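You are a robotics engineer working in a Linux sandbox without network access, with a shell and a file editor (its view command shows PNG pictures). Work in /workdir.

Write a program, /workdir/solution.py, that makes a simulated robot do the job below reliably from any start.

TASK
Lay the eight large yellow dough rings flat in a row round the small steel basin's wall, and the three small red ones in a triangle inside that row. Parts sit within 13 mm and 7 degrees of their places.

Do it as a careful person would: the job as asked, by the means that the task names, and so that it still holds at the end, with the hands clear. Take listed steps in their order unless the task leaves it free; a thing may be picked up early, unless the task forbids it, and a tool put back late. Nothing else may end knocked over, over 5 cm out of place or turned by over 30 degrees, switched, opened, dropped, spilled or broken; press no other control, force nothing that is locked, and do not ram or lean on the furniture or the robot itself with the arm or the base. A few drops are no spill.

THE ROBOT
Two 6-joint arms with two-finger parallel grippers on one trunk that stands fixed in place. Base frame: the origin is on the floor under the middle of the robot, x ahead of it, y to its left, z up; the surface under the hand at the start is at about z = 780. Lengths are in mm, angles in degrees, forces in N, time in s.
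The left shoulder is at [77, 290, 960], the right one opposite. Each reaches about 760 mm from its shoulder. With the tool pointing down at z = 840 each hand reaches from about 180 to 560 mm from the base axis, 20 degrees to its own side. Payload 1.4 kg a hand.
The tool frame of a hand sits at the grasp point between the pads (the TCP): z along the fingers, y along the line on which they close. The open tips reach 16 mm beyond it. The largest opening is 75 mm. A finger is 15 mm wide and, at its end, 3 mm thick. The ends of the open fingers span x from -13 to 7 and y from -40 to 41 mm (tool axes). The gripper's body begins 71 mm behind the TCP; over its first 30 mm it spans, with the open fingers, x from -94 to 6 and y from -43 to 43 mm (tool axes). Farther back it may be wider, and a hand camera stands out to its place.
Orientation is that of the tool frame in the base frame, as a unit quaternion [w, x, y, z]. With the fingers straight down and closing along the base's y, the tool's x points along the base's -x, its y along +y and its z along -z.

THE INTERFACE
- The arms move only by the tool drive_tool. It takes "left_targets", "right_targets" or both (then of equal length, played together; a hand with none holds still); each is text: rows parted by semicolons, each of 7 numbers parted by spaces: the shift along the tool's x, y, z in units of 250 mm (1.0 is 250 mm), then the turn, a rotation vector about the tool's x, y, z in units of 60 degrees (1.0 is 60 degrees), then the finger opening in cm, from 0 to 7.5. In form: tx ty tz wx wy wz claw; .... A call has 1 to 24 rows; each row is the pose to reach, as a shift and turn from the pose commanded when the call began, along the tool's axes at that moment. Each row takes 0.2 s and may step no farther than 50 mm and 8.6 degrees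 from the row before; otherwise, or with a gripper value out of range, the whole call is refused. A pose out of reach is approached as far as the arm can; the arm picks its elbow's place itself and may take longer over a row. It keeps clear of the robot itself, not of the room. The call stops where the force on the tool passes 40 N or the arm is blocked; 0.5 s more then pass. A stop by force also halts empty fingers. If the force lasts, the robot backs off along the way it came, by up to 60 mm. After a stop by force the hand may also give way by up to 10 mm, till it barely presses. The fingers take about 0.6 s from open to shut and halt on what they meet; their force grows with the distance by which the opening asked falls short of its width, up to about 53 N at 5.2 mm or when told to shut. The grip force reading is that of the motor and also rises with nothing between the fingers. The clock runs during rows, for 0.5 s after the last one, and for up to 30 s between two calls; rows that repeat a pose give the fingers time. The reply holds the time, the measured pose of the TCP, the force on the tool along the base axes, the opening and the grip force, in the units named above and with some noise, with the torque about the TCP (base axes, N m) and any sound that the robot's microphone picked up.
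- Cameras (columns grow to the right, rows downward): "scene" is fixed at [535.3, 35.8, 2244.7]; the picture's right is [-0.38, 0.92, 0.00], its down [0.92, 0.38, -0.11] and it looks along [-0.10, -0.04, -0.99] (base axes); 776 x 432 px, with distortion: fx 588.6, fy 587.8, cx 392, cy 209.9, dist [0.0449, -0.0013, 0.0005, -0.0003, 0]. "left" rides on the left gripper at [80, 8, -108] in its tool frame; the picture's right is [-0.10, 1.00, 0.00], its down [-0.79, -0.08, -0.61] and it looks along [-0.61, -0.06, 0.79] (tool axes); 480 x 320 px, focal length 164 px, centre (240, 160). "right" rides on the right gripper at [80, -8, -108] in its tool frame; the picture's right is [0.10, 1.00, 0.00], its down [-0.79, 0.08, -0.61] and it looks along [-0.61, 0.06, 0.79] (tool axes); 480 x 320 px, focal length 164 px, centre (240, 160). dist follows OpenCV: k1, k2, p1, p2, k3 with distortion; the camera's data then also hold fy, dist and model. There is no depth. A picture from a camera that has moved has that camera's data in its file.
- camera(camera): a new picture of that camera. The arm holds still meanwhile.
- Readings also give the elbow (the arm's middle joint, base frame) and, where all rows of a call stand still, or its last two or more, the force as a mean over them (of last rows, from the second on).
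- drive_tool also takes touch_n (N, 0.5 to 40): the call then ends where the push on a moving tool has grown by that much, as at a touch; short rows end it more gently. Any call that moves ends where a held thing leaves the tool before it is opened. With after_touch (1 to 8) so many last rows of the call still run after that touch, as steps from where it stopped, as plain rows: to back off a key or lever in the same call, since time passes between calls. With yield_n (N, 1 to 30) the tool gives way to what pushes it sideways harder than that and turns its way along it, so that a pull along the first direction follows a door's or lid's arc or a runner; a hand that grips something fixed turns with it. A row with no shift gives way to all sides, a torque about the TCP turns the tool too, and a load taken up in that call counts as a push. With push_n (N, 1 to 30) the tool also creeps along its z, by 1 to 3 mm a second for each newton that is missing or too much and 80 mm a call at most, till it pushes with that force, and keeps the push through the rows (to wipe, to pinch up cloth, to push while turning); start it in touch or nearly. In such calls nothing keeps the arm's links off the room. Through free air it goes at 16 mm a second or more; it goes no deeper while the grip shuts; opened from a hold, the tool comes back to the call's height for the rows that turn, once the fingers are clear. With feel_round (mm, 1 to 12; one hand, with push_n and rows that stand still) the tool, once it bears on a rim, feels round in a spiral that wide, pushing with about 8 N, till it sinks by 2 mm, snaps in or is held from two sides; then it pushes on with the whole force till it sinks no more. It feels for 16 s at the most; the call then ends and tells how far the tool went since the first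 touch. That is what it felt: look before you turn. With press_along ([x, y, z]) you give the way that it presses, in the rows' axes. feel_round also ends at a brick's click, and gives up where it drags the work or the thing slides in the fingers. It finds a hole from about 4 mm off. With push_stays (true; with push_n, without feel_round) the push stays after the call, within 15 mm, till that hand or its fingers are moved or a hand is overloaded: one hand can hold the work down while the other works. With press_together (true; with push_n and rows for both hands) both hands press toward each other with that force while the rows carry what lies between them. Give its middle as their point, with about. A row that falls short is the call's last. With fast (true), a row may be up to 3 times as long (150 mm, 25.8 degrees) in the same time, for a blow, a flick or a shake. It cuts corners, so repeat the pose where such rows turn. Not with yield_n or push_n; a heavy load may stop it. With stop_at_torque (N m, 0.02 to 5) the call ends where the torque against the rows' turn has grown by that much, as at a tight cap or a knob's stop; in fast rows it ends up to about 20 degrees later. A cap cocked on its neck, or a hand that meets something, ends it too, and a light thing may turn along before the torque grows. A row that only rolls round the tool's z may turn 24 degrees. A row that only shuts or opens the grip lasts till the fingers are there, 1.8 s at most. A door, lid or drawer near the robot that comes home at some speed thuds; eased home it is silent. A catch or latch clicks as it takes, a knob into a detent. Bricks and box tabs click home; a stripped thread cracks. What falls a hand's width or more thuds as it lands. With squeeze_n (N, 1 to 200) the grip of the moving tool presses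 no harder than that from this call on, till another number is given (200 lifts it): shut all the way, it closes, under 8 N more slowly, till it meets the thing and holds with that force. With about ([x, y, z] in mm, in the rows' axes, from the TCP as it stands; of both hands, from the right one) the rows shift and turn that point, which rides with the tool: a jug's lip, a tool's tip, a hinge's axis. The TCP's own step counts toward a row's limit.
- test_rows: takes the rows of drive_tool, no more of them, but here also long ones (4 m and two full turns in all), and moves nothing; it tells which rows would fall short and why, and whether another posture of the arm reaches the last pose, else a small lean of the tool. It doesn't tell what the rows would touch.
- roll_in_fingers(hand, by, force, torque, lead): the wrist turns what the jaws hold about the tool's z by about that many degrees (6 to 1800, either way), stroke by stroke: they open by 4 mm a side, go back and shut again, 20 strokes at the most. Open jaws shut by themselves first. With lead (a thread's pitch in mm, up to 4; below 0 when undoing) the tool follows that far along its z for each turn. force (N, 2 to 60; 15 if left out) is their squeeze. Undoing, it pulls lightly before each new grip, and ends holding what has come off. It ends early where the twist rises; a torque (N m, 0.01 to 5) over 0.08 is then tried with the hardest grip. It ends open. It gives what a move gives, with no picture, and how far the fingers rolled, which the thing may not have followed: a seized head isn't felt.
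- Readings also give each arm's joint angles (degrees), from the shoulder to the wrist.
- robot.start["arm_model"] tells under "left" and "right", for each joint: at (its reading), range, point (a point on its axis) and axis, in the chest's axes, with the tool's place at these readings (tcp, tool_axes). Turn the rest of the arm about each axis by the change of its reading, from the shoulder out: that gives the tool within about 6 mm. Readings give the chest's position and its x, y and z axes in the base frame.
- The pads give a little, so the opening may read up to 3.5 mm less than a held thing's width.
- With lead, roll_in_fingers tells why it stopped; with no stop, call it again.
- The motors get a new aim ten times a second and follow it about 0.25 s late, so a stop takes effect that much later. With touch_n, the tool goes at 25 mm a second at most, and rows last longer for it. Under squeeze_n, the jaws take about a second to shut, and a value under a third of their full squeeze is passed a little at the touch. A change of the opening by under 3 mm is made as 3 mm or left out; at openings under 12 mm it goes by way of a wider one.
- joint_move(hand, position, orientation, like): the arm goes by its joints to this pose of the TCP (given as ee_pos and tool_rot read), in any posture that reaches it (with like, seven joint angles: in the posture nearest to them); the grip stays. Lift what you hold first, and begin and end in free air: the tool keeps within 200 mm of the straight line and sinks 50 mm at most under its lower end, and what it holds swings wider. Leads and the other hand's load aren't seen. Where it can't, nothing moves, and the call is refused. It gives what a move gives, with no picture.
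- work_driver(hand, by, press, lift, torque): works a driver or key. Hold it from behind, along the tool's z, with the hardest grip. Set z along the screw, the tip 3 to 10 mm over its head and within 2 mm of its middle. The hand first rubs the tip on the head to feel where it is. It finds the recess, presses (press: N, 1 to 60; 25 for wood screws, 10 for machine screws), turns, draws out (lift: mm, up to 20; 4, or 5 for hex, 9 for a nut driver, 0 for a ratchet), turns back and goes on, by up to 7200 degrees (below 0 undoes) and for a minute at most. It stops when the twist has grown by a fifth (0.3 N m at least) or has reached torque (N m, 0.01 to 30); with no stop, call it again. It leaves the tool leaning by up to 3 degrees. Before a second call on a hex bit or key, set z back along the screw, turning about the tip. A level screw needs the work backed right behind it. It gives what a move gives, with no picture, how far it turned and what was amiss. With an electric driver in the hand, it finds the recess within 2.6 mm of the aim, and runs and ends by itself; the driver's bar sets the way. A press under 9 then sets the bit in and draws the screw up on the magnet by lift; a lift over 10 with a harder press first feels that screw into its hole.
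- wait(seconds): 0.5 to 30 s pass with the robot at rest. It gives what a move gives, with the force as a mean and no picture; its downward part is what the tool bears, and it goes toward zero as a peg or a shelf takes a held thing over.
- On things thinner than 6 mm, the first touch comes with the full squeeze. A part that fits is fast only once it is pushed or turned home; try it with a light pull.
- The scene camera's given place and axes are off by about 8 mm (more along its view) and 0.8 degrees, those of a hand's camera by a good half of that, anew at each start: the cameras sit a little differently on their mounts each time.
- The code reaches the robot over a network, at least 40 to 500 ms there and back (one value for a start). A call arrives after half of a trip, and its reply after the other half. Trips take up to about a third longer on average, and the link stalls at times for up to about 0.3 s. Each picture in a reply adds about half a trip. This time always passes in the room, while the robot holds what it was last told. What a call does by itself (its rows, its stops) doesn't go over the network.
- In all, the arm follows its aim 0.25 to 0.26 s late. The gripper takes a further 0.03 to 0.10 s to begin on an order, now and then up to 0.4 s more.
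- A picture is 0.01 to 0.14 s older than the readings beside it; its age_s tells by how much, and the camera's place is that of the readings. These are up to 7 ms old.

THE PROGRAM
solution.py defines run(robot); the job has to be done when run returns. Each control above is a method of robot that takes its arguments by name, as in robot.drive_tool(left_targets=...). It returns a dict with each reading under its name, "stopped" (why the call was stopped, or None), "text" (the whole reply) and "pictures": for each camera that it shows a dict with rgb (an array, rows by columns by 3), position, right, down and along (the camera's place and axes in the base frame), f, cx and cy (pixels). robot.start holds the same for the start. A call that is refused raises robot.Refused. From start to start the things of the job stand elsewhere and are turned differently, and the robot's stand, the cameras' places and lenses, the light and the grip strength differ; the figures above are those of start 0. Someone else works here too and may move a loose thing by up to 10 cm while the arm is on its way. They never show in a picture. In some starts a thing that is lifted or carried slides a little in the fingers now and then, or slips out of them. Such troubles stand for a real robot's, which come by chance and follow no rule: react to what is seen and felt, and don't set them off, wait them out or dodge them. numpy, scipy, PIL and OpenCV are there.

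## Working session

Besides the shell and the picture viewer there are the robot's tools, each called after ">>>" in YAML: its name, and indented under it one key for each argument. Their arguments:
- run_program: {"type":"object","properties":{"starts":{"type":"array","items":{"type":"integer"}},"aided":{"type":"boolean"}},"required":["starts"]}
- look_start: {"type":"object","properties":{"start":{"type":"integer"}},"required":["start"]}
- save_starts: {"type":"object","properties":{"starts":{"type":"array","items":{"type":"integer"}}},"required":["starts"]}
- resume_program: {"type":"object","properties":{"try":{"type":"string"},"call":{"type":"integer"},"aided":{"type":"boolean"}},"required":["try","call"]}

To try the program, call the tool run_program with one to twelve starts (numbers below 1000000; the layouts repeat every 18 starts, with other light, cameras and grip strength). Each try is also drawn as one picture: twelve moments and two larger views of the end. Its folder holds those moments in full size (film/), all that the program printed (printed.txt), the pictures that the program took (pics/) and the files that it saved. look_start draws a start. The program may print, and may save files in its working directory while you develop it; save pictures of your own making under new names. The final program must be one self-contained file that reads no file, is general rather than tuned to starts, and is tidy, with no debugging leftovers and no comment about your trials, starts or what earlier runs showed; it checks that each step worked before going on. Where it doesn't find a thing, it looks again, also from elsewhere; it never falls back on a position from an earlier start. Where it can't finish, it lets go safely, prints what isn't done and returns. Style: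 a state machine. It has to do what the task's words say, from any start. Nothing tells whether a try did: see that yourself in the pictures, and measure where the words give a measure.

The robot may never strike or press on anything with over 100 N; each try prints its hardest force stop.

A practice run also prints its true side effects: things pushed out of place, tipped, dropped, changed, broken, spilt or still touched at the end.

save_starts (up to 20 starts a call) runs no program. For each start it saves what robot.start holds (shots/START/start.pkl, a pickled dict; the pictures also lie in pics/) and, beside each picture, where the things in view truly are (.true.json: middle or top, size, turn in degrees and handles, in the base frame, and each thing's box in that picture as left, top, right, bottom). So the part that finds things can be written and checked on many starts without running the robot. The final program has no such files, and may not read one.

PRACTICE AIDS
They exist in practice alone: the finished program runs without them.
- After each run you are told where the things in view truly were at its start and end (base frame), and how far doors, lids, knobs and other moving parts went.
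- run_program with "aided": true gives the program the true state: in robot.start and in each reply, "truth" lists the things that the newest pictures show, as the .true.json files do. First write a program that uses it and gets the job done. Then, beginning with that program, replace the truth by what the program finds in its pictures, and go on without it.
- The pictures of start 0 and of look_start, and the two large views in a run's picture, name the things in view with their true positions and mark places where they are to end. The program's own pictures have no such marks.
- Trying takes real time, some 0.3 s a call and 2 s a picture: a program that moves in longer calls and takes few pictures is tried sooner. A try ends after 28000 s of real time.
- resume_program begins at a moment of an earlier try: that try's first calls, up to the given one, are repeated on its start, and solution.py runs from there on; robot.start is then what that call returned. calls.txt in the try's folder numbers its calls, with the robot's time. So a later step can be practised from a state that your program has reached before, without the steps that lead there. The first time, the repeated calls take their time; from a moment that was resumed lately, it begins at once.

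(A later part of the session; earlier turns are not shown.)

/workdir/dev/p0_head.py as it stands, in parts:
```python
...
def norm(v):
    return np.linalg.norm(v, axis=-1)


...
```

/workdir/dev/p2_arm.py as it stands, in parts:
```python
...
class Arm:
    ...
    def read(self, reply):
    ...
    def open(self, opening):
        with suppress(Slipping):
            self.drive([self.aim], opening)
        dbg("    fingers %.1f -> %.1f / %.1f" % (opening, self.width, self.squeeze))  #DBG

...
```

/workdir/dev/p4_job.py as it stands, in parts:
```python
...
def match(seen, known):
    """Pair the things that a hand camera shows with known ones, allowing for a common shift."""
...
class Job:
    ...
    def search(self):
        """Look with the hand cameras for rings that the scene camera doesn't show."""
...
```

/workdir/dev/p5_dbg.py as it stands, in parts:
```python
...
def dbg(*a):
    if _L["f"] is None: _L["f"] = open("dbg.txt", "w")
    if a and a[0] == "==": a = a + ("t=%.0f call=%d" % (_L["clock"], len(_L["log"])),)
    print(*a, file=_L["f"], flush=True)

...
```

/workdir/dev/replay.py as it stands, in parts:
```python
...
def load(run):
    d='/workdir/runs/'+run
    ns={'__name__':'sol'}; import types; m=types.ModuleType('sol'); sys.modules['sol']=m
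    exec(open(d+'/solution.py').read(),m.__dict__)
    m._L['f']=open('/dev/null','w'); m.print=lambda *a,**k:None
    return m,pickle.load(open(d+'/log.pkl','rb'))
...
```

```bash
cd /workdir/dev; python - <<'E'
import pickle,numpy as np
np.set_printoptions(precision=1,suppress=True,linewidth=200)
st,log=pickle.load(open('../runs/047_start262/log.pkl','rb'))
for i in range(68,96):
    n,k,r=log[i]
    if n=='camera': print(i,'camera'); continue
    s='right'
    rows=[np.array(x.split(),float) for x in k.get('right_targets','').split(';')] if 'right_targets' in k else []
    print(i,n,len(rows),rows and np.r_[rows[-1][:3]*250,rows[-1][3:6]*60],r['right_ee_pos'],r['right_wrist_force'],r['right_joint angles'])
    print('     ',r['text'].split('\n')[0][:400])
E
```

```text
68 drive_tool 3 [-0.6 -0.2 -1.9 -0.2 -0.2  0. ] [420.6, 60.2, 823.6] [-0.6, -1.4, 1.7] [44.3, 59.0, 0.0, 51.1, 57.2, 93.3, 21.0]
      clock: 160.9
69 drive_tool 10 [ 4.8  0.2 18.   0.3  0.4 -0. ] [419.2, 59.3, 813.5] [-3.4, -4.0, -1.1] [44.3, 59.4, 0.0, 52.8, 55.4, 93.3, 21.0]
      clock: 163.3
70 drive_tool 1 [0. 0. 0. 0. 0. 0.] [421.1, 61.5, 819.9] [-3.6, -4.2, -0.7] [44.3, 59.3, 0.0, 51.4, 56.4, 93.3, 21.1]
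      clock: 164.6
71 drive_tool 1 [0. 0. 0. 0. 0. 0.] [421.0, 61.3, 820.9] [-5.1, -5.6, -0.8] [44.3, 59.3, 0.0, 51.1, 56.8, 93.3, 21.1]
      clock: 166.2
72 drive_tool 1 [0. 0. 0. 0. 0. 0.] [420.8, 61.3, 820.9] [-5.0, -4.9, -0.5] [44.4, 59.4, 0.0, 51.1, 56.9, 93.3, 21.1]
      clock: 167.2
73 drive_tool 6 [-20.1   3.4 -72.3  -0.9  -2.2   0.1] [422.4, 64.8, 889.5] [-4.4, -4.3, -1.7] [44.5, 58.2, 0.0, 37.9, 69.6, 93.4, 21.2]
      clock: 169.3
74 drive_tool 4 [0. 0. 0. 0. 0. 0.] [422.3, 64.9, 889.6] [-4.7, -5.2, -1.8] [44.5, 58.2, 0.0, 37.8, 69.6, 93.4, 21.2]
      clock: 171.0
75 drive_tool 16 [  2.7 -21.6   8.2   9.9  -1.5  49.1] [419.7, 45.6, 862.5] [5.3, 5.2, 0.7] [42.8, 56.9, 0.0, 46.0, 72.1, 100.7, 68.5]
      clock: 175.1
76 camera
77 drive_tool 5 [ -7.2   2.7 -30.6  -0.5  -0.2   0.1] [425.3, 50.3, 898.5] [-1.7, -1.7, -2.0] [42.7, 56.2, 0.0, 39.2, 76.9, 100.7, 68.8]
      clock: 177.8
78 drive_tool 4 [0. 0. 0. 0. 0. 0.] [425.5, 50.2, 898.8] [-2.0, -1.0, -1.2] [42.7, 56.2, 0.0, 39.2, 76.9, 100.7, 68.8]
      clock: 179.4
79 drive_tool 4 [0. 0. 0. 0. 0. 0.] [425.7, 50.2, 899.0] [-2.4, -1.7, -1.4] [42.7, 56.2, 0.0, 39.1, 76.9, 100.7, 68.8]
      clock: 181.1
80 drive_tool 4 [0. 0. 0. 0. 0. 0.] [426.1, 50.0, 899.4] [-2.1, -0.8, -1.4] [42.7, 56.2, 0.0, 39.1, 76.9, 100.7, 68.9]
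      clock: 182.8
81 drive_tool 4 [0. 0. 0. 0. 0. 0.] [426.2, 49.9, 899.6] [-1.3, -1.4, -2.1] [42.7, 56.1, 0.0, 39.1, 76.9, 100.7, 68.9]
      clock: 184.5
82 drive_tool 17 [ 30.3   5.9  26.3  -9.9   2.2 -50.3] [412.3, 56.0, 860.5] [5.5, 6.0, 0.4] [45.0, 58.6, 0.0, 43.4, 67.6, 94.8, 22.1]
      clock: 188.8
83 drive_tool 3 [12.8 -8.6 33.6  3.1  5.   0.9] [413.4, 56.5, 850.5] [-5.5, -5.9, -1.0] [45.0, 60.7, 0.0, 41.8, 68.0, 94.9, 22.1]
      clock: 190.2
84 drive_tool 22 [ 6.8 -6.2 46.7 -1.1 -0.2  0.1] [412.2, 54.6, 838.6] [-3.4, -1.9, -1.4] [44.9, 61.4, 0.0, 43.1, 66.9, 94.9, 22.2]
      clock: 193.0
85 drive_tool 3 [ 4.8 -2.8 17.6 -0.2  1.6 -0.4] [414.4, 55.6, 839.7] [-2.6, -1.5, 0.6] [44.7, 62.3, 0.0, 41.2, 67.8, 94.6, 22.1]
      clock: 194.5
86 drive_tool 13 [ 1.4 -4.6 25.9 -1.2 -0.1 -0.1] [412.0, 51.4, 825.5] [-1.9, -3.3, -0.5] [44.5, 62.9, 0.0, 43.2, 66.5, 94.2, 21.7]
      clock: 196.8
87 drive_tool 3 [ -9.3  -0.1 -15.9  -1.8  -2.3  -0.1] [413.5, 50.8, 826.8] [-1.5, -0.7, -2.8] [44.3, 62.8, 0.0, 43.2, 66.5, 94.1, 21.6]
      clock: 198.3
88 drive_tool 8 [-2.1 -2.1 14.2 -1.  -1.4  0.1] [412.7, 50.9, 824.6] [-1.0, 0.0, -1.1] [44.4, 62.7, 0.0, 43.9, 65.9, 94.2, 21.6]
      clock: 199.7
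89 drive_tool 3 [ -9.   -0.2 -14.9  -1.7  -2.1  -0.2] [413.8, 50.6, 825.8] [3.9, 5.3, -1.2] [44.3, 62.6, 0.0, 43.8, 65.9, 94.1, 21.5]
      clock: 201.2
90 drive_tool 8 [-2.3 -1.2 12.3 -0.9 -1.5  0.1] [413.4, 50.8, 823.9] [-3.5, -3.4, -0.2] [44.3, 61.9, 0.0, 45.6, 64.4, 94.1, 21.4]
      clock: 202.8
91 drive_tool 1 [0. 0. 0. 0. 0. 0.] [417.8, 54.9, 832.7] [-2.5, -3.6, -0.5] [44.3, 61.8, 0.0, 43.7, 65.1, 94.0, 21.4]
      clock: 203.9
92 drive_tool 6 [-17.5   2.1 -63.4  -1.4  -3.6   0.3] [421.0, 57.8, 888.5] [-2.7, -3.4, -1.8] [44.3, 60.4, 0.0, 33.7, 73.9, 94.1, 21.3]
      clock: 206.0
93 drive_tool 4 [0. 0. 0. 0. 0. 0.] [421.0, 57.9, 888.6] [-2.5, -1.5, -2.6] [44.3, 60.4, 0.0, 33.6, 73.9, 94.1, 21.3]
      clock: 207.6
94 drive_tool 18 [ 201.8  -90.6 -172.3   -2.7   13.2  -23.2] [249.1, -112.2, 1011.7] [2.3, 2.7, 1.3] [44.8, 8.8, 0.0, 87.9, 83.3, 90.2, 0.4]
      clock: 212.1
95 joint_move 0 [] [125.6, -557.6, 1004.7] [1.4, -3.6, 1.8] [-75.0, 9.7, 0.0, 88.7, 83.0, 90.9, -0.8]
      clock: 214.5
```

```bash
cd /workdir/dev; python - <<'E'
import pickle,numpy as np,glob,re
from collections import Counter
st,log=pickle.load(open('../runs/047_start262/log.pkl','rb'))
print(log[69][2]['text'][:1500]); print(log[70][2]['text'][:900])
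C=Counter()
for d in sorted(glob.glob('../runs/04[4-7]*')):
    try: st,log=pickle.load(open(d+'/log.pkl','rb'))
    except Exception: continue
    for i,(n,k,r) in enumerate(log):
        if r.get('stopped'): C[re.sub(r'[-\d.]+','#',r['stopped']).replace('left hand','H').replace('right hand','H')]+=1
for k,v in C.items(): print(v,k)
E
```

```text
clock: 163.3
left_ee_pos: [126.0, 555.7, 1009.9]
left_tool_rot: [-0.001, -0.605, 0.796, 0.007]
left_wrist_force: [0.2, -0.9, 0.2]
left_wrist_torque: [0.0, 0.0, -0.03]
left_gripper_width: 74.9
left_gripper_force: 0.1
left_joint angles: [-75.0, 7.8, 0.0, 89.4, 82.4, 90.7, -0.6]
left_elbow: [74.0, 354.0, 1222.0]
right_ee_pos: [419.2, 59.3, 813.5]
right_tool_rot: [0.106, -0.198, 0.974, 0.035]
right_wrist_force: [-3.4, -4.0, -1.1]
right_wrist_torque: [0.06, -0.02, -0.03]
right_gripper_width: 68.9
right_gripper_force: 0.1
right_joint angles: [44.3, 59.4, 0.0, 52.8, 55.4, 93.3, 21.0]
right_elbow: [237.2, -126.9, 1095.0]
right joints allow a turn about the tool's z of: [90.0, -140.0]
chest position: [-0.2, 0.0, 960.1]
chest axes: [[1.0, 0.0, 0.0], [0.0, 1.0, 0.0], [0.0, 0.0, 1.0]]
stopped in row 8 (right hand): the force on the tool changed by as much as was asked; the commanded pose now lies on the row's line, as far along as the tool got
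clock: 164.6
left_ee_pos: [126.0, 555.7, 1009.9]
left_tool_rot: [-0.001, -0.605, 0.796, 0.007]
left_wrist_force: [-0.3, -0.1, 0.6]
left_mean force: [-0.19, -0.04, -0.15]
left_wrist_torque: [-0.02, 0.02, -0.03]
left_gripper_width: 74.9
left_gripper_force: 0.1
left_joint angles: [-75.0, 7.8, 0.0, 89.4, 82.4, 90.7, -0.6]
left_elbow: [74.0, 354.0, 1222.0]
right_ee_pos: [421.1, 61.5, 819.9]
right_tool_rot: [0.109, -0.197, 0.974, 0.036]
right_wrist_force: [-3.6, -4.2, -0.7]
right_mean force: [-3.82, -4.67, -0.53]
right_wrist_torque: [0.05, -0.01, 0.04]
right_gripper_width: 55.9
right_gripper_force: 0.0
right_joint angles: [44.3, 59.3, 0.0, 51.4, 56.4, 93.3, 21.1]
right_elbow: [237.2, -126.9, 1095.0]
right joints allow a turn about the tool's z of: [90.0, -140.0]
chest position: [-0.2, 0.0, 960.1]
chest axes: [[1.0, 0.0, 0.0], [0.0, 1.0, 0.0], [0.0, 0.0, 1.0]]
976 stopped in row # (H): the force on the tool changed by as much as was asked; the commanded pose now lies on the row's line, as far along as the tool got
109 stopped in row # (H): the held thing left the tool; the commanded pose is now the measured one
1 stopped in row # (H): the arm was blocked (hand on something outside); the commanded pose is now the measured one
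```

```bash
cd /workdir/dev; cat an_reset.py | head -40; python - <<'E'
import pickle,numpy as np,glob,re
np.set_printoptions(precision=1,suppress=True,linewidth=200)
D=[]
for d in sorted(glob.glob('../runs/04[4-7]*')):
    try: st,log=pickle.load(open(d+'/log.pkl','rb'))
    except Exception: continue
    for i,(n,k,r) in enumerate(log[:-5]):
        if r.get('stopped') and 'as was asked' in r['stopped']:
            s='left' if 'left_targets' in k else 'right'
            n2,k2,r2=log[i+1]
            if n2=='drive_tool' and ';' not in k2[s+'_targets']:
                q=np.array(r2[s+'_joint angles'])-r[s+'_joint angles']
                D.append((d[-12:],i,np.array(r2[s+'_ee_pos'])-r[s+'_ee_pos'],q,r[s+'_wrist_force'],log[i-1][2][s+'_wrist_force'],r['stopped'][11:17]))
dz=np.array([x[2] for x in D]); print(len(D),np.percentile(dz,[0,1,5,50,95,99,100],axis=0))
for x in sorted(D,key=lambda x:-np.linalg.norm(x[2]))[:25]: print(*x)
E
```

```text
from an_aim import *
np.set_printoptions(precision=1)
FR=np.array([.38,1.5,.9,1.1,.75,.8])
def episodes(run):
    st,log,K,out=trace(run);by={o['i']:o for o in out}
    def meas(r,s): return np.array(r[s+'_ee_pos']),Rotation.from_quat(np.roll(r[s+'_tool_rot'],-1)).as_matrix()
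    for s in K:
        ep=dict(kind='start',i=-1,C=meas(st,s),M=meas(st,s),obs=[]);way=np.zeros(6);eps=[ep]
        for i,(n,k,r) in enumerate(log):
            if n=='joint_move' and k['hand']==s:
                ep=dict(kind='jm',i=i,C=(np.array(k['position']),Rotation.from_quat(np.roll(k['orientation'],-1)).as_matrix()),M=meas(r,s),obs=[]);eps.append(ep);way=np.zeros(6)
            o=by.get(i)
            if o and o['s']==s:
                if r['stopped']:
                    ep=dict(kind='stop',i=i,C=meas(r,s),M=meas(r,s),obs=[],last=K[s].forward(o['A'][-1]),txt=r['stopped'][:18]+'/%d'%len(o['A']));eps.append(ep);way=np.zeros(6);continue
                for x in np.diff(np.vstack([o['a0'],o['A']]),axis=0): way=np.where(abs(x)>0.02,np.sign(x),way)
                if meas(r,s)[0][2]>835 and len(o['A'])>2: ep['obs'].append((K[s].forward(o['A'][-1]),o['m'],way*FR,abs(o['m']-o['m0'])>0.5))
        yield s,K[s],eps
if __name__=='__main__':
  for run in sys.argv[1:]:
    for s,k,eps in episodes(run):
        for ep in eps:
            if len(ep['obs'])<3: continue
            P=np.array([o[0][0] for o in ep['obs']]);R=np.array([o[0][1] for o in ep['obs']]);m=np.array([o[1] for o in ep['obs']]);f=np.array([o[2] for o in ep['obs']]);w=np.array([o[3] for o in ep['obs']])
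            p0,R0=ep['C']
            def res(x):
                Q=turn(np.radians(x[3:]));return ((k.inverse(p0+x[:3]+(P-p0)@Q.T,Q@R)-f-m)*w).ravel()
            fit=least_squares(res,np.zeros(6),loss='soft_l1',f_scale=0.3);x=fit.x
            dm=np.r_[ep['M'][0]-p0,np.degrees(turn_vector(ep['M'][1]@R0.T))]
            extra='' if ep['kind']!='stop' else 'lastrow %s %s'%(np.r_[ep['last'][0]-p0,np.degrees(turn_vector(ep['last'][1]@R0.T))],ep['txt'])
            print(run,s[0],ep['kind'],ep['i'],len(P),'fit',x,'meas',dm,'rms %.2f %.2f'%(np.std(res(0*x)),np.std(fit.fun)),extra)
875 [[-2.  -2.4 -0.3]
 [-1.  -1.5 -0.1]
 [-0.4 -0.6  0. ]
 [ 0.   0.   0.1]
 [ 0.7  0.5  0.4]
 [ 1.5  2.2  5. ]
 [ 4.4  4.1 11.1]]
045_start241 347 [ 2.3  1.6 11.1] [ 0.  -0.2  0.  -2.1  2.   0.   0. ] [-2.5, -2.7, 0.4] [-2.0, -1.4, 1.0] row 4 
047_start262 90 [4.4 4.1 8.8] [ 0.  -0.1  0.  -1.9  0.7 -0.1  0. ] [-3.5, -3.4, -0.2] [3.9, 5.3, -1.2] row 4 
047_start256 188 [ 2.   2.1 10.1] [ 0.   0.   0.  -2.3  1.9  0.   0. ] [-2.9, -4.0, 0.4] [-2.2, -1.5, 3.5] row 4 
045_start248 70 [1.6 3.1 9.1] [ 0.1  0.1  0.  -2.2  1.6  0.   0. ] [-1.5, -4.6, -1.6] [1.0, -0.2, 1.2] row 5 
045_start244 71 [3.2 3.2 8. ] [ 0.1 -0.1  0.  -1.8  1.2  0.   0.1] [-3.4, -4.2, 0.3] [-1.1, -1.3, 0.3] row 7 
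047_start259 194 [0.5 1.6 8.9] [ 0.   0.   0.  -2.   1.9  0.2  0.1] [-1.3, -4.1, -0.6] [0.8, 1.1, 1.2] row 7 
044_start216 83 [1.4 3.3 7.9] [ 0.1  0.1  0.  -1.8  1.5  0.3  0.1] [-2.0, -3.5, 0.6] [-1.3, -1.4, 1.4] row 8 
047_start262 69 [1.9 2.2 6.4] [ 0.  -0.1  0.  -1.4  1.   0.   0.1] [-3.4, -4.0, -1.1] [-0.6, -1.4, 1.7] row 8 
045_start248 287 [0.8 0.2 6. ] [ 0.   0.   0.  -1.5  1.7  0.1  0.1] [-1.0, 0.5, 2.9] [1.8, -2.5, 4.2] row 3 
047_start268 65 [1.8 1.7 4.7] [ 0.   0.1  0.  -1.3  1.   0.1  0.1] [-2.3, -2.7, 0.9] [-1.2, -1.4, 0.3] row 7 
044_start222 223 [ 0.1 -0.7  3.6] [ 0.1  0.1  0.  -1.   1.   0.2  0. ] [-1.4, 2.5, 0.7] [-0.4, 1.5, 1.4] row 6 
045_start238 310 [-1.3  2.9  0.4] [-0.1  0.   0.   0.   0.5  0.6 -0.1] [-1.2, -0.5, 1.9] [-0.9, 0.0, 1.1] row 9 
047_start255 384 [-1.7 -2.4  0.4] [ 0.1  0.   0.   0.   0.2 -0.7  0.1] [-0.1, -0.3, 0.9] [0.5, 0.8, 1.9] row 8 
045_start247 360 [-2.  -1.9  0.6] [ 0.   0.   0.  -0.3  1.   0.   0. ] [-0.3, -1.9, -1.2] [0.8, 1.1, 3.0] row 4 
044_start227 72 [1.4 2.2 0.8] [ 0.   0.   0.   0.  -0.6  0.   0. ] [-0.4, -0.6, 0.6] [-0.3, -1.4, 0.4] row 8 
045_start237 188 [-2.  -1.8  0.1] [ 0.1  0.1  0.  -0.1  0.7  0.1  0. ] [-2.1, -1.3, 0.5] [1.0, 0.6, 6.1] row 3 
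047_start255 126 [-1.2 -2.4  0.1] [ 0.  -0.1  0.   0.   0.6  0.   0. ] [0.3, -0.7, 0.3] [0.7, 1.5, 1.6] row 9 
044_start218 465 [-0.2  2.6  0.3] [-0.1  0.   0.   0.   0.3  0.7 -0.1] [-0.7, -0.3, 1.5] [-0.3, -0.3, 1.5] row 9 
045_start245 78 [1.  2.3 0.7] [ 0.  -0.1  0.   0.  -0.6  0.1  0. ] [-0.8, -0.4, 2.9] [0.3, 1.6, 5.8] row 4 
047_start256 158 [-0.7  2.4  0.4] [ 0.1  0.   0.   0.  -0.2 -0.6  0.1] [-0.6, -0.4, 2.0] [2.0, 1.2, 4.5] row 4 
045_start248 525 [-1.1 -2.1  0.7] [-0.1  0.   0.   0.   0.2  0.8  0. ] [-0.8, -0.7, 1.4] [-0.1, 0.1, 1.9] row 7 
045_start255 301 [-1.  -2.2  0. ] [0.  0.  0.  0.  0.6 0.  0. ] [-0.4, -0.4, 1.3] [0.6, 0.6, 1.0] row 8 
045_start244 414 [-0.7  2.1  0.9] [ 0.   0.1  0.  -0.3  0.5  0.6 -0.1] [-4.4, 0.5, -0.1] [-1.9, -0.4, 0.4] row 4 
045_start255 123 [-0.7 -2.2  0.6] [-0.1 -0.1  0.   0.   0.6  0.1  0. ] [0.4, 0.1, 1.3] [-0.5, 1.1, 0.1] row 8 
044_start223 371 [ 1.6 -1.4  0.7] [ 0.   0.   0.   0.  -0.4  0.3 -0.1] [-0.2, -0.2, 3.3] [0.7, -0.3, 0.8] row 7 
```

```bash
cd /workdir/dev; python - <<'E'
import pickle,numpy as np,glob,re
from scipy.spatial.transform import Rotation as Ro
np.set_printoptions(precision=1,suppress=True,linewidth=220)
D=[]
for d in sorted(glob.glob('../runs/04[4-7]*')):
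    try: st,log=pickle.load(open(d+'/log.pkl','rb'))
    except Exception: continue
    for i,(n,k,r) in enumerate(log[:-8]):
        if r.get('stopped') and 'as was asked' in r['stopped']:
            s='left' if 'left_targets' in k else 'right'
            n2,k2,r2=log[i+1]
            if n2=='drive_tool' and ';' not in k2[s+'_targets']:
                rows=np.array([x.split() for x in k[s+'_targets'].split(';')],float); row=int(re.search(r'row (\d+)',r['stopped']).group(1))
                j=i+1
                while log[j][0]=='drive_tool' and ';' not in log[j][1].get(s+'_targets',''): j+=1
                rr=np.array([x.split() for x in log[j][1][s+'_targets'].split(';')],float)
                R=Ro.from_quat(np.roll(r[s+'_tool_rot'],-1)).as_matrix()
                cmd=R@rr[-1,:3]*250; got=np.array(log[j][2][s+'_ee_pos'])-r[s+'_ee_pos']
                D.append((d[-12:],i,np.array(r2[s+'_ee_pos'])-r[s+'_ee_pos'],'row',row,len(rows),'cmd',R@rows[-1,:3]*250,'moved',np.array(r[s+'_ee_pos'])-log[i-1][2][s+'_ee_pos'],'dt %.1f'%(r['clock']-log[i-1][2]['clock']),'rise lag',cmd-got,r[s+'_wrist_force'],bool(log[j][2]['stopped'])))
X=sorted(D,key=lambda x:-np.linalg.norm(x[2]))
for x in X[:12]: print(*x)
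print()
for x in X[100::70]: print(*x)
ok=[x for x in D if not x[-1]]
L=np.array([x[12][2] for x in ok]); print(np.percentile(L,[0,1,2,5,25,50,75,95,100]))
for x in sorted(ok,key=lambda x:x[12][2])[:30]: print(*x)
E
```

```text
045_start241 347 [ 2.3  1.6 11.1] row 4 6 cmd [-0.1 -1.7 -8.6] moved [-1.2  0.6  1.2] dt 1.6 rise lag [-0.3  1.3  9.2] [-2.5, -2.7, 0.4] False
047_start262 90 [4.4 4.1 8.8] row 4 8 cmd [  4.4   0.3 -11.8] moved [-0.4  0.2 -1.9] dt 1.6 rise lag [-1.9 -1.5  0.7] [-3.5, -3.4, -0.2] False
047_start256 188 [ 2.   2.1 10.1] row 4 6 cmd [-0.4 -0.4 -8.8] moved [ 0.3 -0.4  0.6] dt 1.4 rise lag [-2.8 -2.6 -9.6] [-2.9, -4.0, 0.4] False
045_start248 70 [1.6 3.1 9.1] row 5 9 cmd [ -0.2  -0.8 -17.2] moved [-1.8 -1.4 -9.5] dt 1.6 rise lag [-1.  -2.2  9.8] [-1.5, -4.6, -1.6] False
045_start244 71 [3.2 3.2 8. ] row 7 9 cmd [ -1.2  -0.7 -16.8] moved [-0.4 -0.2 -6.5] dt 2.1 rise lag [ 0.5  1.  19.1] [-3.4, -4.2, 0.3] False
047_start259 194 [0.5 1.6 8.9] row 7 10 cmd [ -1.1  -1.4 -18. ] moved [ -0.4  -1.6 -10.3] dt 2.1 rise lag [-1.  -0.5  2.5] [-1.3, -4.1, -0.6] False
044_start216 83 [1.4 3.3 7.9] row 8 10 cmd [ -0.7  -0.9 -18.9] moved [ -0.2  -0.3 -11. ] dt 2.4 rise lag [ 1.2 -0.4 18.3] [-2.0, -3.5, 0.6] False
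047_start262 69 [1.9 2.2 6.4] row 8 10 cmd [ -1.    0.4 -18.7] moved [ -1.4  -0.9 -10.1] dt 2.4 rise lag [-0.4 -2.8 -1. ] [-3.4, -4.0, -1.1] False
045_start248 287 [0.8 0.2 6. ] row 3 7 cmd [ -0.7   2.2 -11.8] moved [-0.4 -0.3  0.7] dt 1.2 rise lag [ 1.9 -3.4 21.8] [-1.0, 0.5, 2.9] False
047_start268 65 [1.8 1.7 4.7] row 7 9 cmd [ -2.2  -0.8 -17.1] moved [-0.3  0.  -8.2] dt 2.3 rise lag [ 2.   1.1 23.4] [-2.3, -2.7, 0.9] False
044_start222 223 [ 0.1 -0.7  3.6] row 6 8 cmd [ -3.2  -0.9 -13.5] moved [ 0.4 -0.4 -5. ] dt 1.7 rise lag [ 2.8 -2.2 23.3] [-1.4, 2.5, 0.7] False
045_start238 310 [-1.3  2.9  0.4] row 9 9 cmd [  0.1   1.  -15.8] moved [  0.5   0.2 -12.3] dt 2.4 rise lag [ 4.5 -4.2 16.9] [-1.2, -0.5, 1.9] False

047_start256 394 [-0.1 -0.8  0. ] row 7 9 cmd [  1.1   0.7 -15.6] moved [ 1.5  0.5 -8.8] dt 2.0 rise lag [ 4.4  2.3 19.4] [-0.8, -0.3, 1.0] False
047_start259 318 [0.2 0.5 0.2] row 4 5 cmd [-0.3  0.8 -7.2] moved [-0.5 -0.9  1.2] dt 1.3 rise lag [ 2.4 -3.7 22.6] [-1.1, 0.5, 2.1] False
047_start255 213 [ 0.4 -0.2  0.2] row 8 10 cmd [ -1.9  -1.8 -17.5] moved [ 0.2 -0.3 -9.5] dt 2.3 rise lag [ 4.4  1.8 14.9] [-0.4, -0.7, 0.5] False
047_start251 559 [ 0.4 -0.1  0.1] row 8 9 cmd [  0.3   1.2 -16.6] moved [ -1.5   0.7 -13.5] dt 2.2 rise lag [4.3 2.1 7.8] [-0.8, -0.4, 2.3] False
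047_start247 142 [ 0.3 -0.1  0.2] row 8 8 cmd [  2.2   0.8 -14.1] moved [ 2.9 -1.2 -6.5] dt 2.4 rise lag [ 0.6 -2.5 25.1] [-0.7, 0.0, 0.5] False
045_start248 106 [ 0.1 -0.1  0.3] row 9 9 cmd [  0.2   2.3 -15.4] moved [ 2.7  1.9 -5.3] dt 2.3 rise lag [ 1.1  1.7 23. ] [-0.4, -1.4, 2.6] False
045_start238 295 [0.2 0.2 0.1] row 8 9 cmd [ -0.4  -2.5 -16. ] moved [ 0.3 -1.1 -9. ] dt 2.2 rise lag [ 0.4 -3.8 23.4] [-0.3, 1.0, 1.6] False
047_start251 87 [ 0.1 -0.2  0.1] row 8 9 cmd [  0.8   1.5 -15.2] moved [  1.4   0.5 -10.4] dt 2.2 rise lag [ 3.   0.9 15.7] [0.0, -0.5, 1.7] False
045_start250 325 [ 0.  -0.2  0.1] row 9 10 cmd [  0.3   2.2 -17.7] moved [ 0.7 -0.8 -9.9] dt 2.4 rise lag [ 6.1 -2.6 18.3] [-0.4, -0.7, 0.9] False
047_start263 134 [-0.1  0.1  0.1] row 10 11 cmd [ -0.8  -1.2 -20.3] moved [ 1.7  2.3 -8.1] dt 2.6 rise lag [ 3.   2.7 22.5] [-0.4, -0.1, 1.3] False
044_start230 229 [0.1 0.  0. ] row 7 9 cmd [  1.5   0.6 -17.3] moved [ 0.7  1.9 -7.7] dt 2.1 rise lag [ 2.5  2.2 19.6] [-1.1, -0.1, 1.7] False
[-12.8 -10.3  -7.7   6.   14.   18.2  21.4  24.3  29.3]
045_start241 137 [-1.   1.9  0.6] row 4 7 cmd [-1.9  3.2 -9.6] moved [-0.5 -1.4 -5.6] dt 1.6 rise lag [  0.8  -3.3 -12.8] [1.1, 1.1, 0.2] False
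044_start221 437 [0.1 0.1 0.1] row 9 9 cmd [  0.4  -0.3 -15.8] moved [  0.5   0.7 -14. ] dt 2.7 rise lag [ -3.8   2.5 -12.2] [0.1, 0.6, 1.2] False
045_start249 407 [0.2 0.1 0.1] row 3 7 cmd [ 4.2 -3.7 -9.3] moved [ 0.1 -0.1  0.6] dt 1.4 rise lag [ -3.9   3.  -11.8] [0.5, 0.3, 0.6] False
047_start263 439 [-0.4  0.5  0.3] row 7 8 cmd [  2.    0.7 -13.8] moved [ 1.1 -1.3 -5.8] dt 2.0 rise lag [ -2.6   3.5 -11.7] [-0.9, 0.7, 1.0] False
045_start244 325 [-0.4 -0.3  0. ] row 3 7 cmd [  4.4  -2.3 -10.6] moved [ 0.  -1.9 -0.3] dt 1.2 rise lag [ -2.1   2.5 -11.7] [-0.4, 0.2, -0.5] False
044_start230 95 [0.2 0.  0.2] row 7 8 cmd [ -0.   -0.  -14.1] moved [ 1.1 -0.4 -9.2] dt 2.2 rise lag [ -2.2   1.2 -11.4] [-1.3, 0.1, 1.5] False
045_start244 414 [-0.7  2.1  0.9] row 4 6 cmd [ 3.9  0.4 -8.7] moved [-0.6 -0.7 -5. ] dt 1.7 rise lag [ -5.3  -2.2 -11. ] [-4.4, 0.5, -0.1] False
047_start268 254 [ 0.2 -0.2  0.2] row 6 9 cmd [ -0.4   1.4 -15.2] moved [ 1.2 -1.2 -3. ] dt 2.0 rise lag [ -1.6   2.1 -10.8] [-0.6, 1.7, 0.9] False
044_start218 448 [0.4 0.3 0.3] row 5 6 cmd [ 3.2 -3.  -8. ] moved [ 0.9 -0.8 -2.4] dt 1.5 rise lag [ -2.5   1.9 -10.4] [-0.1, 1.0, 2.9] False
045_start244 482 [-0.2  0.2  0. ] row 5 7 cmd [ 9.9  4.2 -5.9] moved [5.4 3.7 0. ] dt 1.7 rise lag [ -1.   -0.8 -10.2] [-0.5, 0.9, -0.4] False
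044_start221 351 [0.1 0.1 0.1] row 5 8 cmd [  0.7   3.4 -13.8] moved [ 1.7  0.2 -1.3] dt 2.0 rise lag [ -3.3  -1.2 -10. ] [-0.6, -0.6, -0.6] False
047_start256 188 [ 2.   2.1 10.1] row 4 6 cmd [-0.4 -0.4 -8.8] moved [ 0.3 -0.4  0.6] dt 1.4 rise lag [-2.8 -2.6 -9.6] [-2.9, -4.0, 0.4] False
044_start221 175 [-0.4 -0.3  0.3] row 8 8 cmd [  1.6   0.3 -13.6] moved [  1.4   0.5 -10.3] dt 2.6 rise lag [-2.7 -0.7 -9.3] [-0.3, 0.1, 2.3] False
045_start249 234 [0.3 0.1 0.2] row 4 7 cmd [  1.7  -4.  -11.2] moved [0.2 0.1 0.6] dt 1.4 rise lag [-4.   3.8 -8.7] [-0.3, -0.1, 0.7] False
047_start247 83 [0.1 0.2 0.2] row 7 8 cmd [  0.6  -0.1 -14.4] moved [ 0.8  1.  -8.9] dt 2.3 rise lag [-2.1  1.9 -8.1] [-1.0, 0.4, 0.3] False
047_start262 409 [ 0.  -0.2  0.1] row 7 8 cmd [  0.5   1.2 -12.8] moved [ 0.4  0.  -8.2] dt 2.3 rise lag [-2.7 -0.1 -8. ] [-1.0, -0.5, 1.3] False
045_start249 100 [-0.2  0.1  0.1] row 9 10 cmd [  0.2  -1.2 -19.5] moved [ 1.4  2.2 -4.8] dt 2.4 rise lag [-4.8 -2.9 -7.7] [-0.4, 0.2, 1.5] False
044_start224 152 [-0.4  0.2  0.1] row 9 9 cmd [  0.4   1.9 -16.5] moved [  1.    2.4 -12.7] dt 3.1 rise lag [-2.4 -0.5 -7.7] [-0.3, 0.1, 2.0] False
047_start262 320 [ 0.7 -0.1  0.4] row 4 7 cmd [  2.9  -1.3 -10.9] moved [0.  0.  0.8] dt 1.7 rise lag [-2.6  2.3 -7.6] [0.0, 1.3, 2.5] False
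045_start249 130 [ 0.1 -0.1  0.1] row 7 9 cmd [  2.3  -0.7 -17.3] moved [  1.6  -1.5 -10.1] dt 2.2 rise lag [-1.6 -3.7 -7.6] [-0.1, 0.1, 1.0] False
045_start238 157 [-0.1  0.1  0. ] row 8 8 cmd [ -0.8   2.4 -14.1] moved [ 0.6  3.  -9.6] dt 2.2 rise lag [-2.5 -0.9 -7.3] [-0.6, -0.1, 0.9] False
044_start218 465 [-0.2  2.6  0.3] row 9 9 cmd [ -0.9   1.  -15.9] moved [ -3.7   0.4 -14. ] dt 2.4 rise lag [-2.8 -3.4 -6.2] [-0.7, -0.3, 1.5] False
047_start258 87 [0.1 0.6 0.7] row 5 6 cmd [ 1.6 -3.3 -8.3] moved [0.7 0.8 0.7] dt 1.5 rise lag [-3.1  1.9 -5.8] [-1.0, 1.0, 1.8] False
044_start217 213 [-0.1 -0.3  0.1] row 8 9 cmd [  0.9  -0.5 -15.6] moved [ 0.7  1.2 -8.8] dt 2.1 rise lag [-2.4 -0.3 -5.4] [-0.3, -0.2, 1.7] False
047_start251 272 [-0.3  0.1  0. ] row 8 9 cmd [  1.1   1.  -15.4] moved [ 1.8  2.1 -9.3] dt 2.3 rise lag [-6.3 -6.9 -5.3] [0.0, 0.0, 0.5] False
045_start247 88 [0.3 0.3 0.4] row 4 7 cmd [  2.5  -0.7 -10.7] moved [-0.1 -1.5  1.3] dt 1.7 rise lag [-2.1  1.  -4.5] [0.5, 0.9, 2.4] False
044_start222 108 [0.2 0.1 0.2] row 8 9 cmd [ -0.3  -1.1 -15.1] moved [ 0.2 -2.1 -9.3] dt 2.3 rise lag [-0.7 -0.2 -3.4] [-0.6, -0.3, 0.3] False
044_start223 326 [0.2 0.1 0.2] row 8 9 cmd [  3.1   0.5 -15.9] moved [ 3.  -2.4 -4. ] dt 2.2 rise lag [-0.9  0.6 -3. ] [-0.4, 0.1, 1.2] False
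045_start244 297 [-0.1 -0.4  0.2] row 9 9 cmd [  1.7   0.3 -16.4] moved [ 3.5 -3.8 -4.8] dt 2.5 rise lag [-1.5  0.6 -2.9] [-0.7, -0.3, 0.8] False
047_start268 185 [-0.5  0.4  0.2] row 7 8 cmd [  0.4   0.3 -14.5] moved [ 1.4  0.9 -9.3] dt 2.3 rise lag [-0.2  0.2 -1.6] [-1.0, 0.3, 2.2] False
```

```bash
cd /workdir/dev; python - <<'E'
import glob,re,numpy as np
np.set_printoptions(precision=1,suppress=True,linewidth=220)
M={'low 26':[],'low 13':[],'laid':[],'down':[]}
for d in sorted(glob.glob('../runs/04[4-7]*')):
    try: L=open(d+'/dbg.txt').read().split('\n')
    except Exception: continue
    st=''
    for l in L:
        if l.startswith('=='): st=l
        m=re.match(r'\s+(low 26|low 13|laid|down)( miss)? \[(.*?)\]',l)
        if m: M.setdefault(m.group(1)+st.split()[1],[]).append((np.array(m.group(3).split(),float),d[-12:],st))
for k,v in M.items():
    if v:
        a=np.array([x[0] for x in v]); print(k,len(a),'z',np.percentile(a[:,2],[0,1,5,50,95,99,100]),'xy',np.percentile(np.hypot(a[:,0],a[:,1]),[50,95,99,100]))
        for x in sorted(v,key=lambda x:-np.linalg.norm(x[0]))[:6]: print('    ',*x)
E
```

```text
low 26GRASP 530 z [-9.4 -2.3 -1.4  0.2  2.1  3.5  4.4] xy [1.4 2.9 4.6 5.5]
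     [ 4.9 -0.1 -9.4] 045_start244 == GRASP t=814 call=447
     [ 1.8  5.2 -7.8] 045_start251 == GRASP t=440 call=225
     [4.9 2.  4. ] 047_start262 == GRASP t=378 call=170
     [ 3.8 -2.6  3.6] 045_start250 == GRASP t=476 call=245
     [3.1 3.4 3. ] 045_start244 == GRASP t=742 call=409
     [ 5.1 -0.4 -0.9] 047_start263 == GRASP t=205 call=99
low 13GRASP 533 z [-22.2  -2.4  -1.9  -0.2   2.2   3.7   5.5] xy [1.2 2.8 5.1 9. ]
     [  6.7  -0.9 -22.2] 045_start244 == GRASP t=814 call=447
     [  2.8   5.7 -20.5] 045_start251 == GRASP t=440 call=225
     [9.  0.  3.8] 047_start263 == GRASP t=366 call=180
     [3.7 5.1 3.8] 047_start262 == GRASP t=1135 call=527
     [4.4 2.4 4.7] 045_start244 == GRASP t=742 call=409
     [6.  1.9 2.7] 047_start266 == GRASP t=162 call=67
downGRASP 529 z [-39.9  -8.7  -4.3  -1.7   1.1   2.1   4.9] xy [1.3 3.4 5.4 9.1]
     [  8.8  -2.5 -39.9] 045_start244 == GRASP t=814 call=447
     [  6.8   5.8 -34.4] 045_start251 == GRASP t=440 call=225
     [  5.2   2.  -13.2] 047_start258 == GRASP t=523 call=295
     [  1.3  -0.4 -12.9] 047_start258 == GRASP t=575 call=323
     [  1.6   0.6 -11.7] 044_start222 == GRASP t=551 call=298
     [ 1.3  4.2 -9. ] 047_start251 == GRASP t=672 call=347
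low 26LAY 505 z [-10.7  -6.2  -3.3  -0.9   1.5   5.3   9.2] xy [1.3 3.5 6.2 9.4]
     [ -6.4  -1.7 -10.7] 045_start249 == LAY t=162 call=79
     [-9.2 -1.7 -5.5] 047_start258 == LAY t=344 call=199
     [  0.7   1.4 -10.4] 047_start258 == LAY t=152 call=80
     [-5.9  3.1 -7.6] 045_start245 == LAY t=736 call=424
     [-6.8 -1.4 -7. ] 047_start263 == LAY t=174 call=84
     [-0.1 -0.2  9.2] 045_start247 == LAY t=576 call=291
low 13LAY 498 z [-6.8 -4.6 -3.1 -0.3  1.7  6.4 11.9] xy [1.3 3.2 4.4 9.5]
     [-0.8 -0.3 11.9] 045_start247 == LAY t=576 call=291
     [-9.5 -0.9 -5.4] 047_start258 == LAY t=344 call=199
     [-1.  -2.3  8.4] 044_start233 == LAY t=447 call=258
     [-4.2  3.6  6.4] 045_start237 == LAY t=422 call=226
     [-4.2 -2.4  6.7] 047_start262 == LAY t=250 call=114
     [ 0.7 -1.1  8.1] 047_start269 == LAY t=575 call=290
laidLAY 491 z [-4.2 -3.5 -2.3  1.2  4.8  8.8 10.6] xy [ 1.4  4.4  8.1 12.8]
     [10.2  7.8  9.7] 047_start251 == LAY t=268 call=142
     [-12.3  -2.2   2.1] 045_start244 == LAY t=320 call=168
     [-12.3  -1.8   0.9] 047_start258 == LAY t=344 call=199
     [ 2.9 11.1  3. ] 045_start240 == LAY t=498 call=270
     [ 5.  -0.3 10.6] 047_start258 == LAY t=719 call=412
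     [-9.3 -4.6  2.6] 047_start263 == LAY t=498 call=262
```

```bash
cd /workdir/dev; cat > show.py <<'E'
import pickle,numpy as np,sys
from scipy.spatial.transform import Rotation as Ro
np.set_printoptions(precision=1,suppress=True,linewidth=220)
def show(run,a,b):
    st,log=pickle.load(open('../runs/%s/log.pkl'%run,'rb'))
    for i in range(a,b):
        n,k,r=log[i]
        if n!='drive_tool': print(i,n,k.get('camera',k.get('hand'))); continue
        s='left' if 'left_targets' in k else 'right'
        rows=np.array([x.split() for x in k[s+'_targets'].split(';')],float); R=Ro.from_quat(np.roll(r[s+'_tool_rot'],-1)).as_matrix()
        print(i,s[0],len(rows),R@rows[-1,:3]*250,'w%.1f'%(rows[-1,6]*10),r[s+'_ee_pos'],r[s+'_wrist_force'],np.delete(r[s+'_joint angles'],2),r[s+'_gripper_width'],r[s+'_gripper_force'],(r['stopped'] or '')[:16],(r['stopped'] or '')[30:55],[l for l in r['text'].split('\n') if not l.startswith(('left','right','clock','chest','stopped'))])
if __name__=='__main__': show(sys.argv[1],int(sys.argv[2]),int(sys.argv[3]))
E
python show.py 044_start230 92 102; python show.py 047_start247 80 90;  python show.py 047_start256 185 200; python show.py 047_start259 192 204
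```

```text
92 l 6 [ -4.1  -0.1 -12.3] w49.8 [522.4, -64.3, 819.8] [2.0, 0.0, 0.9] [39.  68.6 35.8 48.5 95.   8.8] 50.0 1.2   []
93 camera left
94 l 3 [-0.2  0.2 -1.2] w49.8 [522.2, -64.4, 819.3] [0.3, 0.2, 1.3] [39.  68.6 35.9 48.4 95.   8.8] 50.0 1.1   []
95 l 8 [ -0.   -0.  -14.1] w49.8 [523.3, -64.8, 810.1] [-1.3, 0.1, 1.5] [39.  68.7 38.  46.  95.   8.7] 50.0 0.6 stopped in row 7 the force on the tool cha []
96 l 1 [0. 0. 0.] w57.4 [523.5, -64.8, 810.3] [0.8, 0.3, -0.6] [39.  68.7 37.9 46.  95.   8.7] 57.0 0.1   []
97 l 8 [-5.3  4.2 45. ] w57.4 [520.4, -61.8, 866.6] [-3.4, 3.4, -0.1] [39.  67.1 28.3 57.  95.   8.7] 57.0 0.0   []
98 l 20 [-138.8  179.9  284.9] w57.4 [264.2, 135.8, 1008.0] [1.2, -3.0, 0.3] [38.8  7.9 89.9 82.5 89.9  0. ] 57.0 0.0   []
99 joint_move left
100 camera scene
101 l 1 [0. 0. 0.] w69.4 [126.0, 557.4, 1007.7] [-0.5, 0.2, -0.1] [-74.9   8.3  89.3  82.2  90.9  -0.8] 69.0 0.1   []
80 l 6 [ -3.2   0.1 -11.9] w49.7 [468.5, -25.0, 816.8] [0.1, -0.8, 1.5] [37.7 61.7 47.7 57.9 96.3 36. ] 49.7 0.6   []
81 camera left
82 l 3 [-0.7  1.7 -1.8] w49.7 [468.3, -25.0, 815.8] [1.6, -0.1, 1.3] [37.7 61.7 47.8 57.8 96.3 35.9] 49.7 0.4   []
83 l 8 [  0.6  -0.1 -14.4] w49.7 [469.1, -24.0, 806.9] [-1.0, 0.4, 0.3] [37.6 62.2 48.9 56.3 96.4 35.8] 49.7 1.0 stopped in row 7 the force on the tool cha []
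84 l 1 [0. 0. 0.] w57.4 [469.2, -23.8, 807.1] [-0.2, -0.3, 0.1] [37.6 62.2 48.8 56.4 96.5 35.8] 57.7 0.0   []
85 l 8 [-3.7  2.9 46.8] w57.4 [467.4, -23.0, 861.8] [-6.2, 5.3, -1.2] [37.6 61.  38.6 67.9 96.4 35.8] 57.7 0.1   []
86 l 17 [-38.9 227.1 202.7] w57.4 [268.4, 137.8, 1007.2] [3.0, -1.8, 1.9] [37.8  8.  89.9 82.1 89.7 -0.3] 57.7 0.1   []
87 joint_move left
88 camera scene
89 l 1 [0. 0. 0.] w69.4 [126.9, 558.4, 1005.4] [1.1, 2.1, 1.0] [-75.    9.1  89.1  82.3  90.7  -0.5] 69.7 0.0   []
185 r 3 [-4.5  5.6  1.5] w69.4 [447.5, 92.7, 807.3] [1.1, 0.4, 0.3] [45.2 62.8 48.6 47.2 88.5 -4.1] 69.6 0.1   []
186 r 10 [ -0.1   1.2 -19.4] w69.4 [449.6, 95.2, 801.8] [-0.2, 0.2, 1.5] [45.2 63.2 49.3 45.4 88.4 -4.2] 69.6 0.0 stopped in row 8  the force on the tool ch []
187 r 3 [ -2.8  -2.8 -18.3] w69.4 [449.3, 95.1, 801.0] [-2.2, -1.5, 3.5] [45.3 63.3 49.3 45.3 88.4 -4.2] 69.6 0.0   []
188 r 6 [-0.4 -0.4 -8.8] w69.4 [449.6, 94.7, 801.6] [-2.9, -4.0, 0.4] [45.2 63.2 49.3 45.4 88.4 -4.2] 69.6 0.1 stopped in row 4  the force on the tool ch []
189 r 1 [0. 0. 0.] w55.5 [451.6, 96.8, 811.7] [-3.9, -3.6, -0.6] [45.2 63.2 47.  47.3 88.4 -4.2] 55.8 0.1   []
190 r 1 [0. 0. 0.] w53.7 [451.2, 96.1, 812.4] [-0.3, 0.2, 0.9] [45.2 63.4 46.5 48.  88.4 -4.2] 52.8 0.0   []
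191 r 1 [0. 0. 0.] w50.7 [451.0, 96.2, 812.4] [-1.2, 0.1, 0.9] [45.2 63.4 46.5 48.  88.4 -4.2] 49.8 0.0   []
192 r 8 [-0.4 -0.6 52.5] w49.8 [451.0, 95.9, 863.6] [-4.0, -3.9, -0.3] [45.2 66.8 27.9 64.4 88.3 -4.3] 49.8 0.0   []
193 camera right
194 r 8 [  0.5 -15.7 -57.8] w49.8 [445.2, 82.7, 806.3] [-4.6, -4.5, 1.1] [44.6 69.8 34.3 60.1 88.3 -4.2] 49.8 0.0   []
195 r 1 [0. 0. 0.] w69.4 [444.9, 83.8, 807.2] [-1.1, -0.3, 0.7] [44.7 69.8 34.2 60.2 88.1 -4.3] 69.6 0.1   []
196 r 8 [-10.5 -11.8  56.2] w69.4 [448.0, 83.7, 866.0] [1.0, 0.7, -0.3] [44.5 70.5 19.4 72.3 88.3 -4.3] 69.6 0.1   []
197 r 19 [-172.5 -141.6  235.8] w69.4 [246.2, -118.4, 1013.7] [2.8, 2.9, 1.7] [44.4  9.8 86.8 86.1 90.1  0.1] 69.6 0.0   []
198 joint_move right
199 camera scene
192 camera right
193 r 3 [0.7 1.2 1.1] w69.4 [304.0, 147.7, 825.7] [0.8, 1.1, 1.2] [ 60.1  56.6  55.   62.9 100.9  84.6] 69.5 0.0   []
194 r 10 [ -1.1  -1.4 -18. ] w69.4 [303.6, 146.1, 815.4] [-1.3, -4.1, -0.6] [ 60.1  56.8  57.1  60.8 100.8  84.6] 69.5 0.1 stopped in row 7  the force on the tool ch []
195 r 1 [0. 0. 0.] w55.5 [304.1, 147.7, 824.3] [-1.8, -4.4, 0.8] [ 60.1  56.8  55.1  62.7 101.   84.7] 55.7 0.1   []
196 r 1 [0. 0. 0.] w53.6 [303.8, 147.1, 825.2] [-3.0, -5.5, -0.6] [ 60.1  56.7  54.9  63.1 100.9  84.7] 52.6 0.0   []
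197 r 1 [0. 0. 0.] w50.5 [303.9, 147.4, 825.2] [-2.6, -5.5, -1.1] [ 60.1  56.8  54.8  63.1 101.   84.7] 49.5 0.0   []
198 r 6 [ 1.1  2.3 75. ] w49.5 [306.5, 149.9, 887.8] [-0.7, -4.1, -1.2] [ 60.   55.8  42.6  75.2 101.1  84.6] 49.5 0.0   []
199 camera right
200 r 9 [ -0.7 -12.8 -79.5] w49.5 [306.1, 145.8, 827.3] [-0.2, 0.6, 0.9] [ 59.8  58.2  51.6  66.  100.9  84.6] 49.5 0.0   []
201 r 1 [0. 0. 0.] w69.4 [306.1, 145.5, 826.8] [-1.6, -2.0, 1.1] [ 59.8  58.2  51.7  65.9 100.8  84.6] 69.5 0.1   []
202 r 6 [ 0.1  2.8 80.8] w69.4 [308.3, 148.1, 891.5] [-3.1, -5.2, -1.5] [ 59.7  56.9  39.6  77.7 100.9  84.5] 69.5 0.0   []
203 r 4 [0. 0. 0.] w69.4 [308.3, 148.1, 891.6] [-2.0, -4.9, -1.6] [ 59.7  56.9  39.5  77.7 100.9  84.5] 69.5 0.0   []
```

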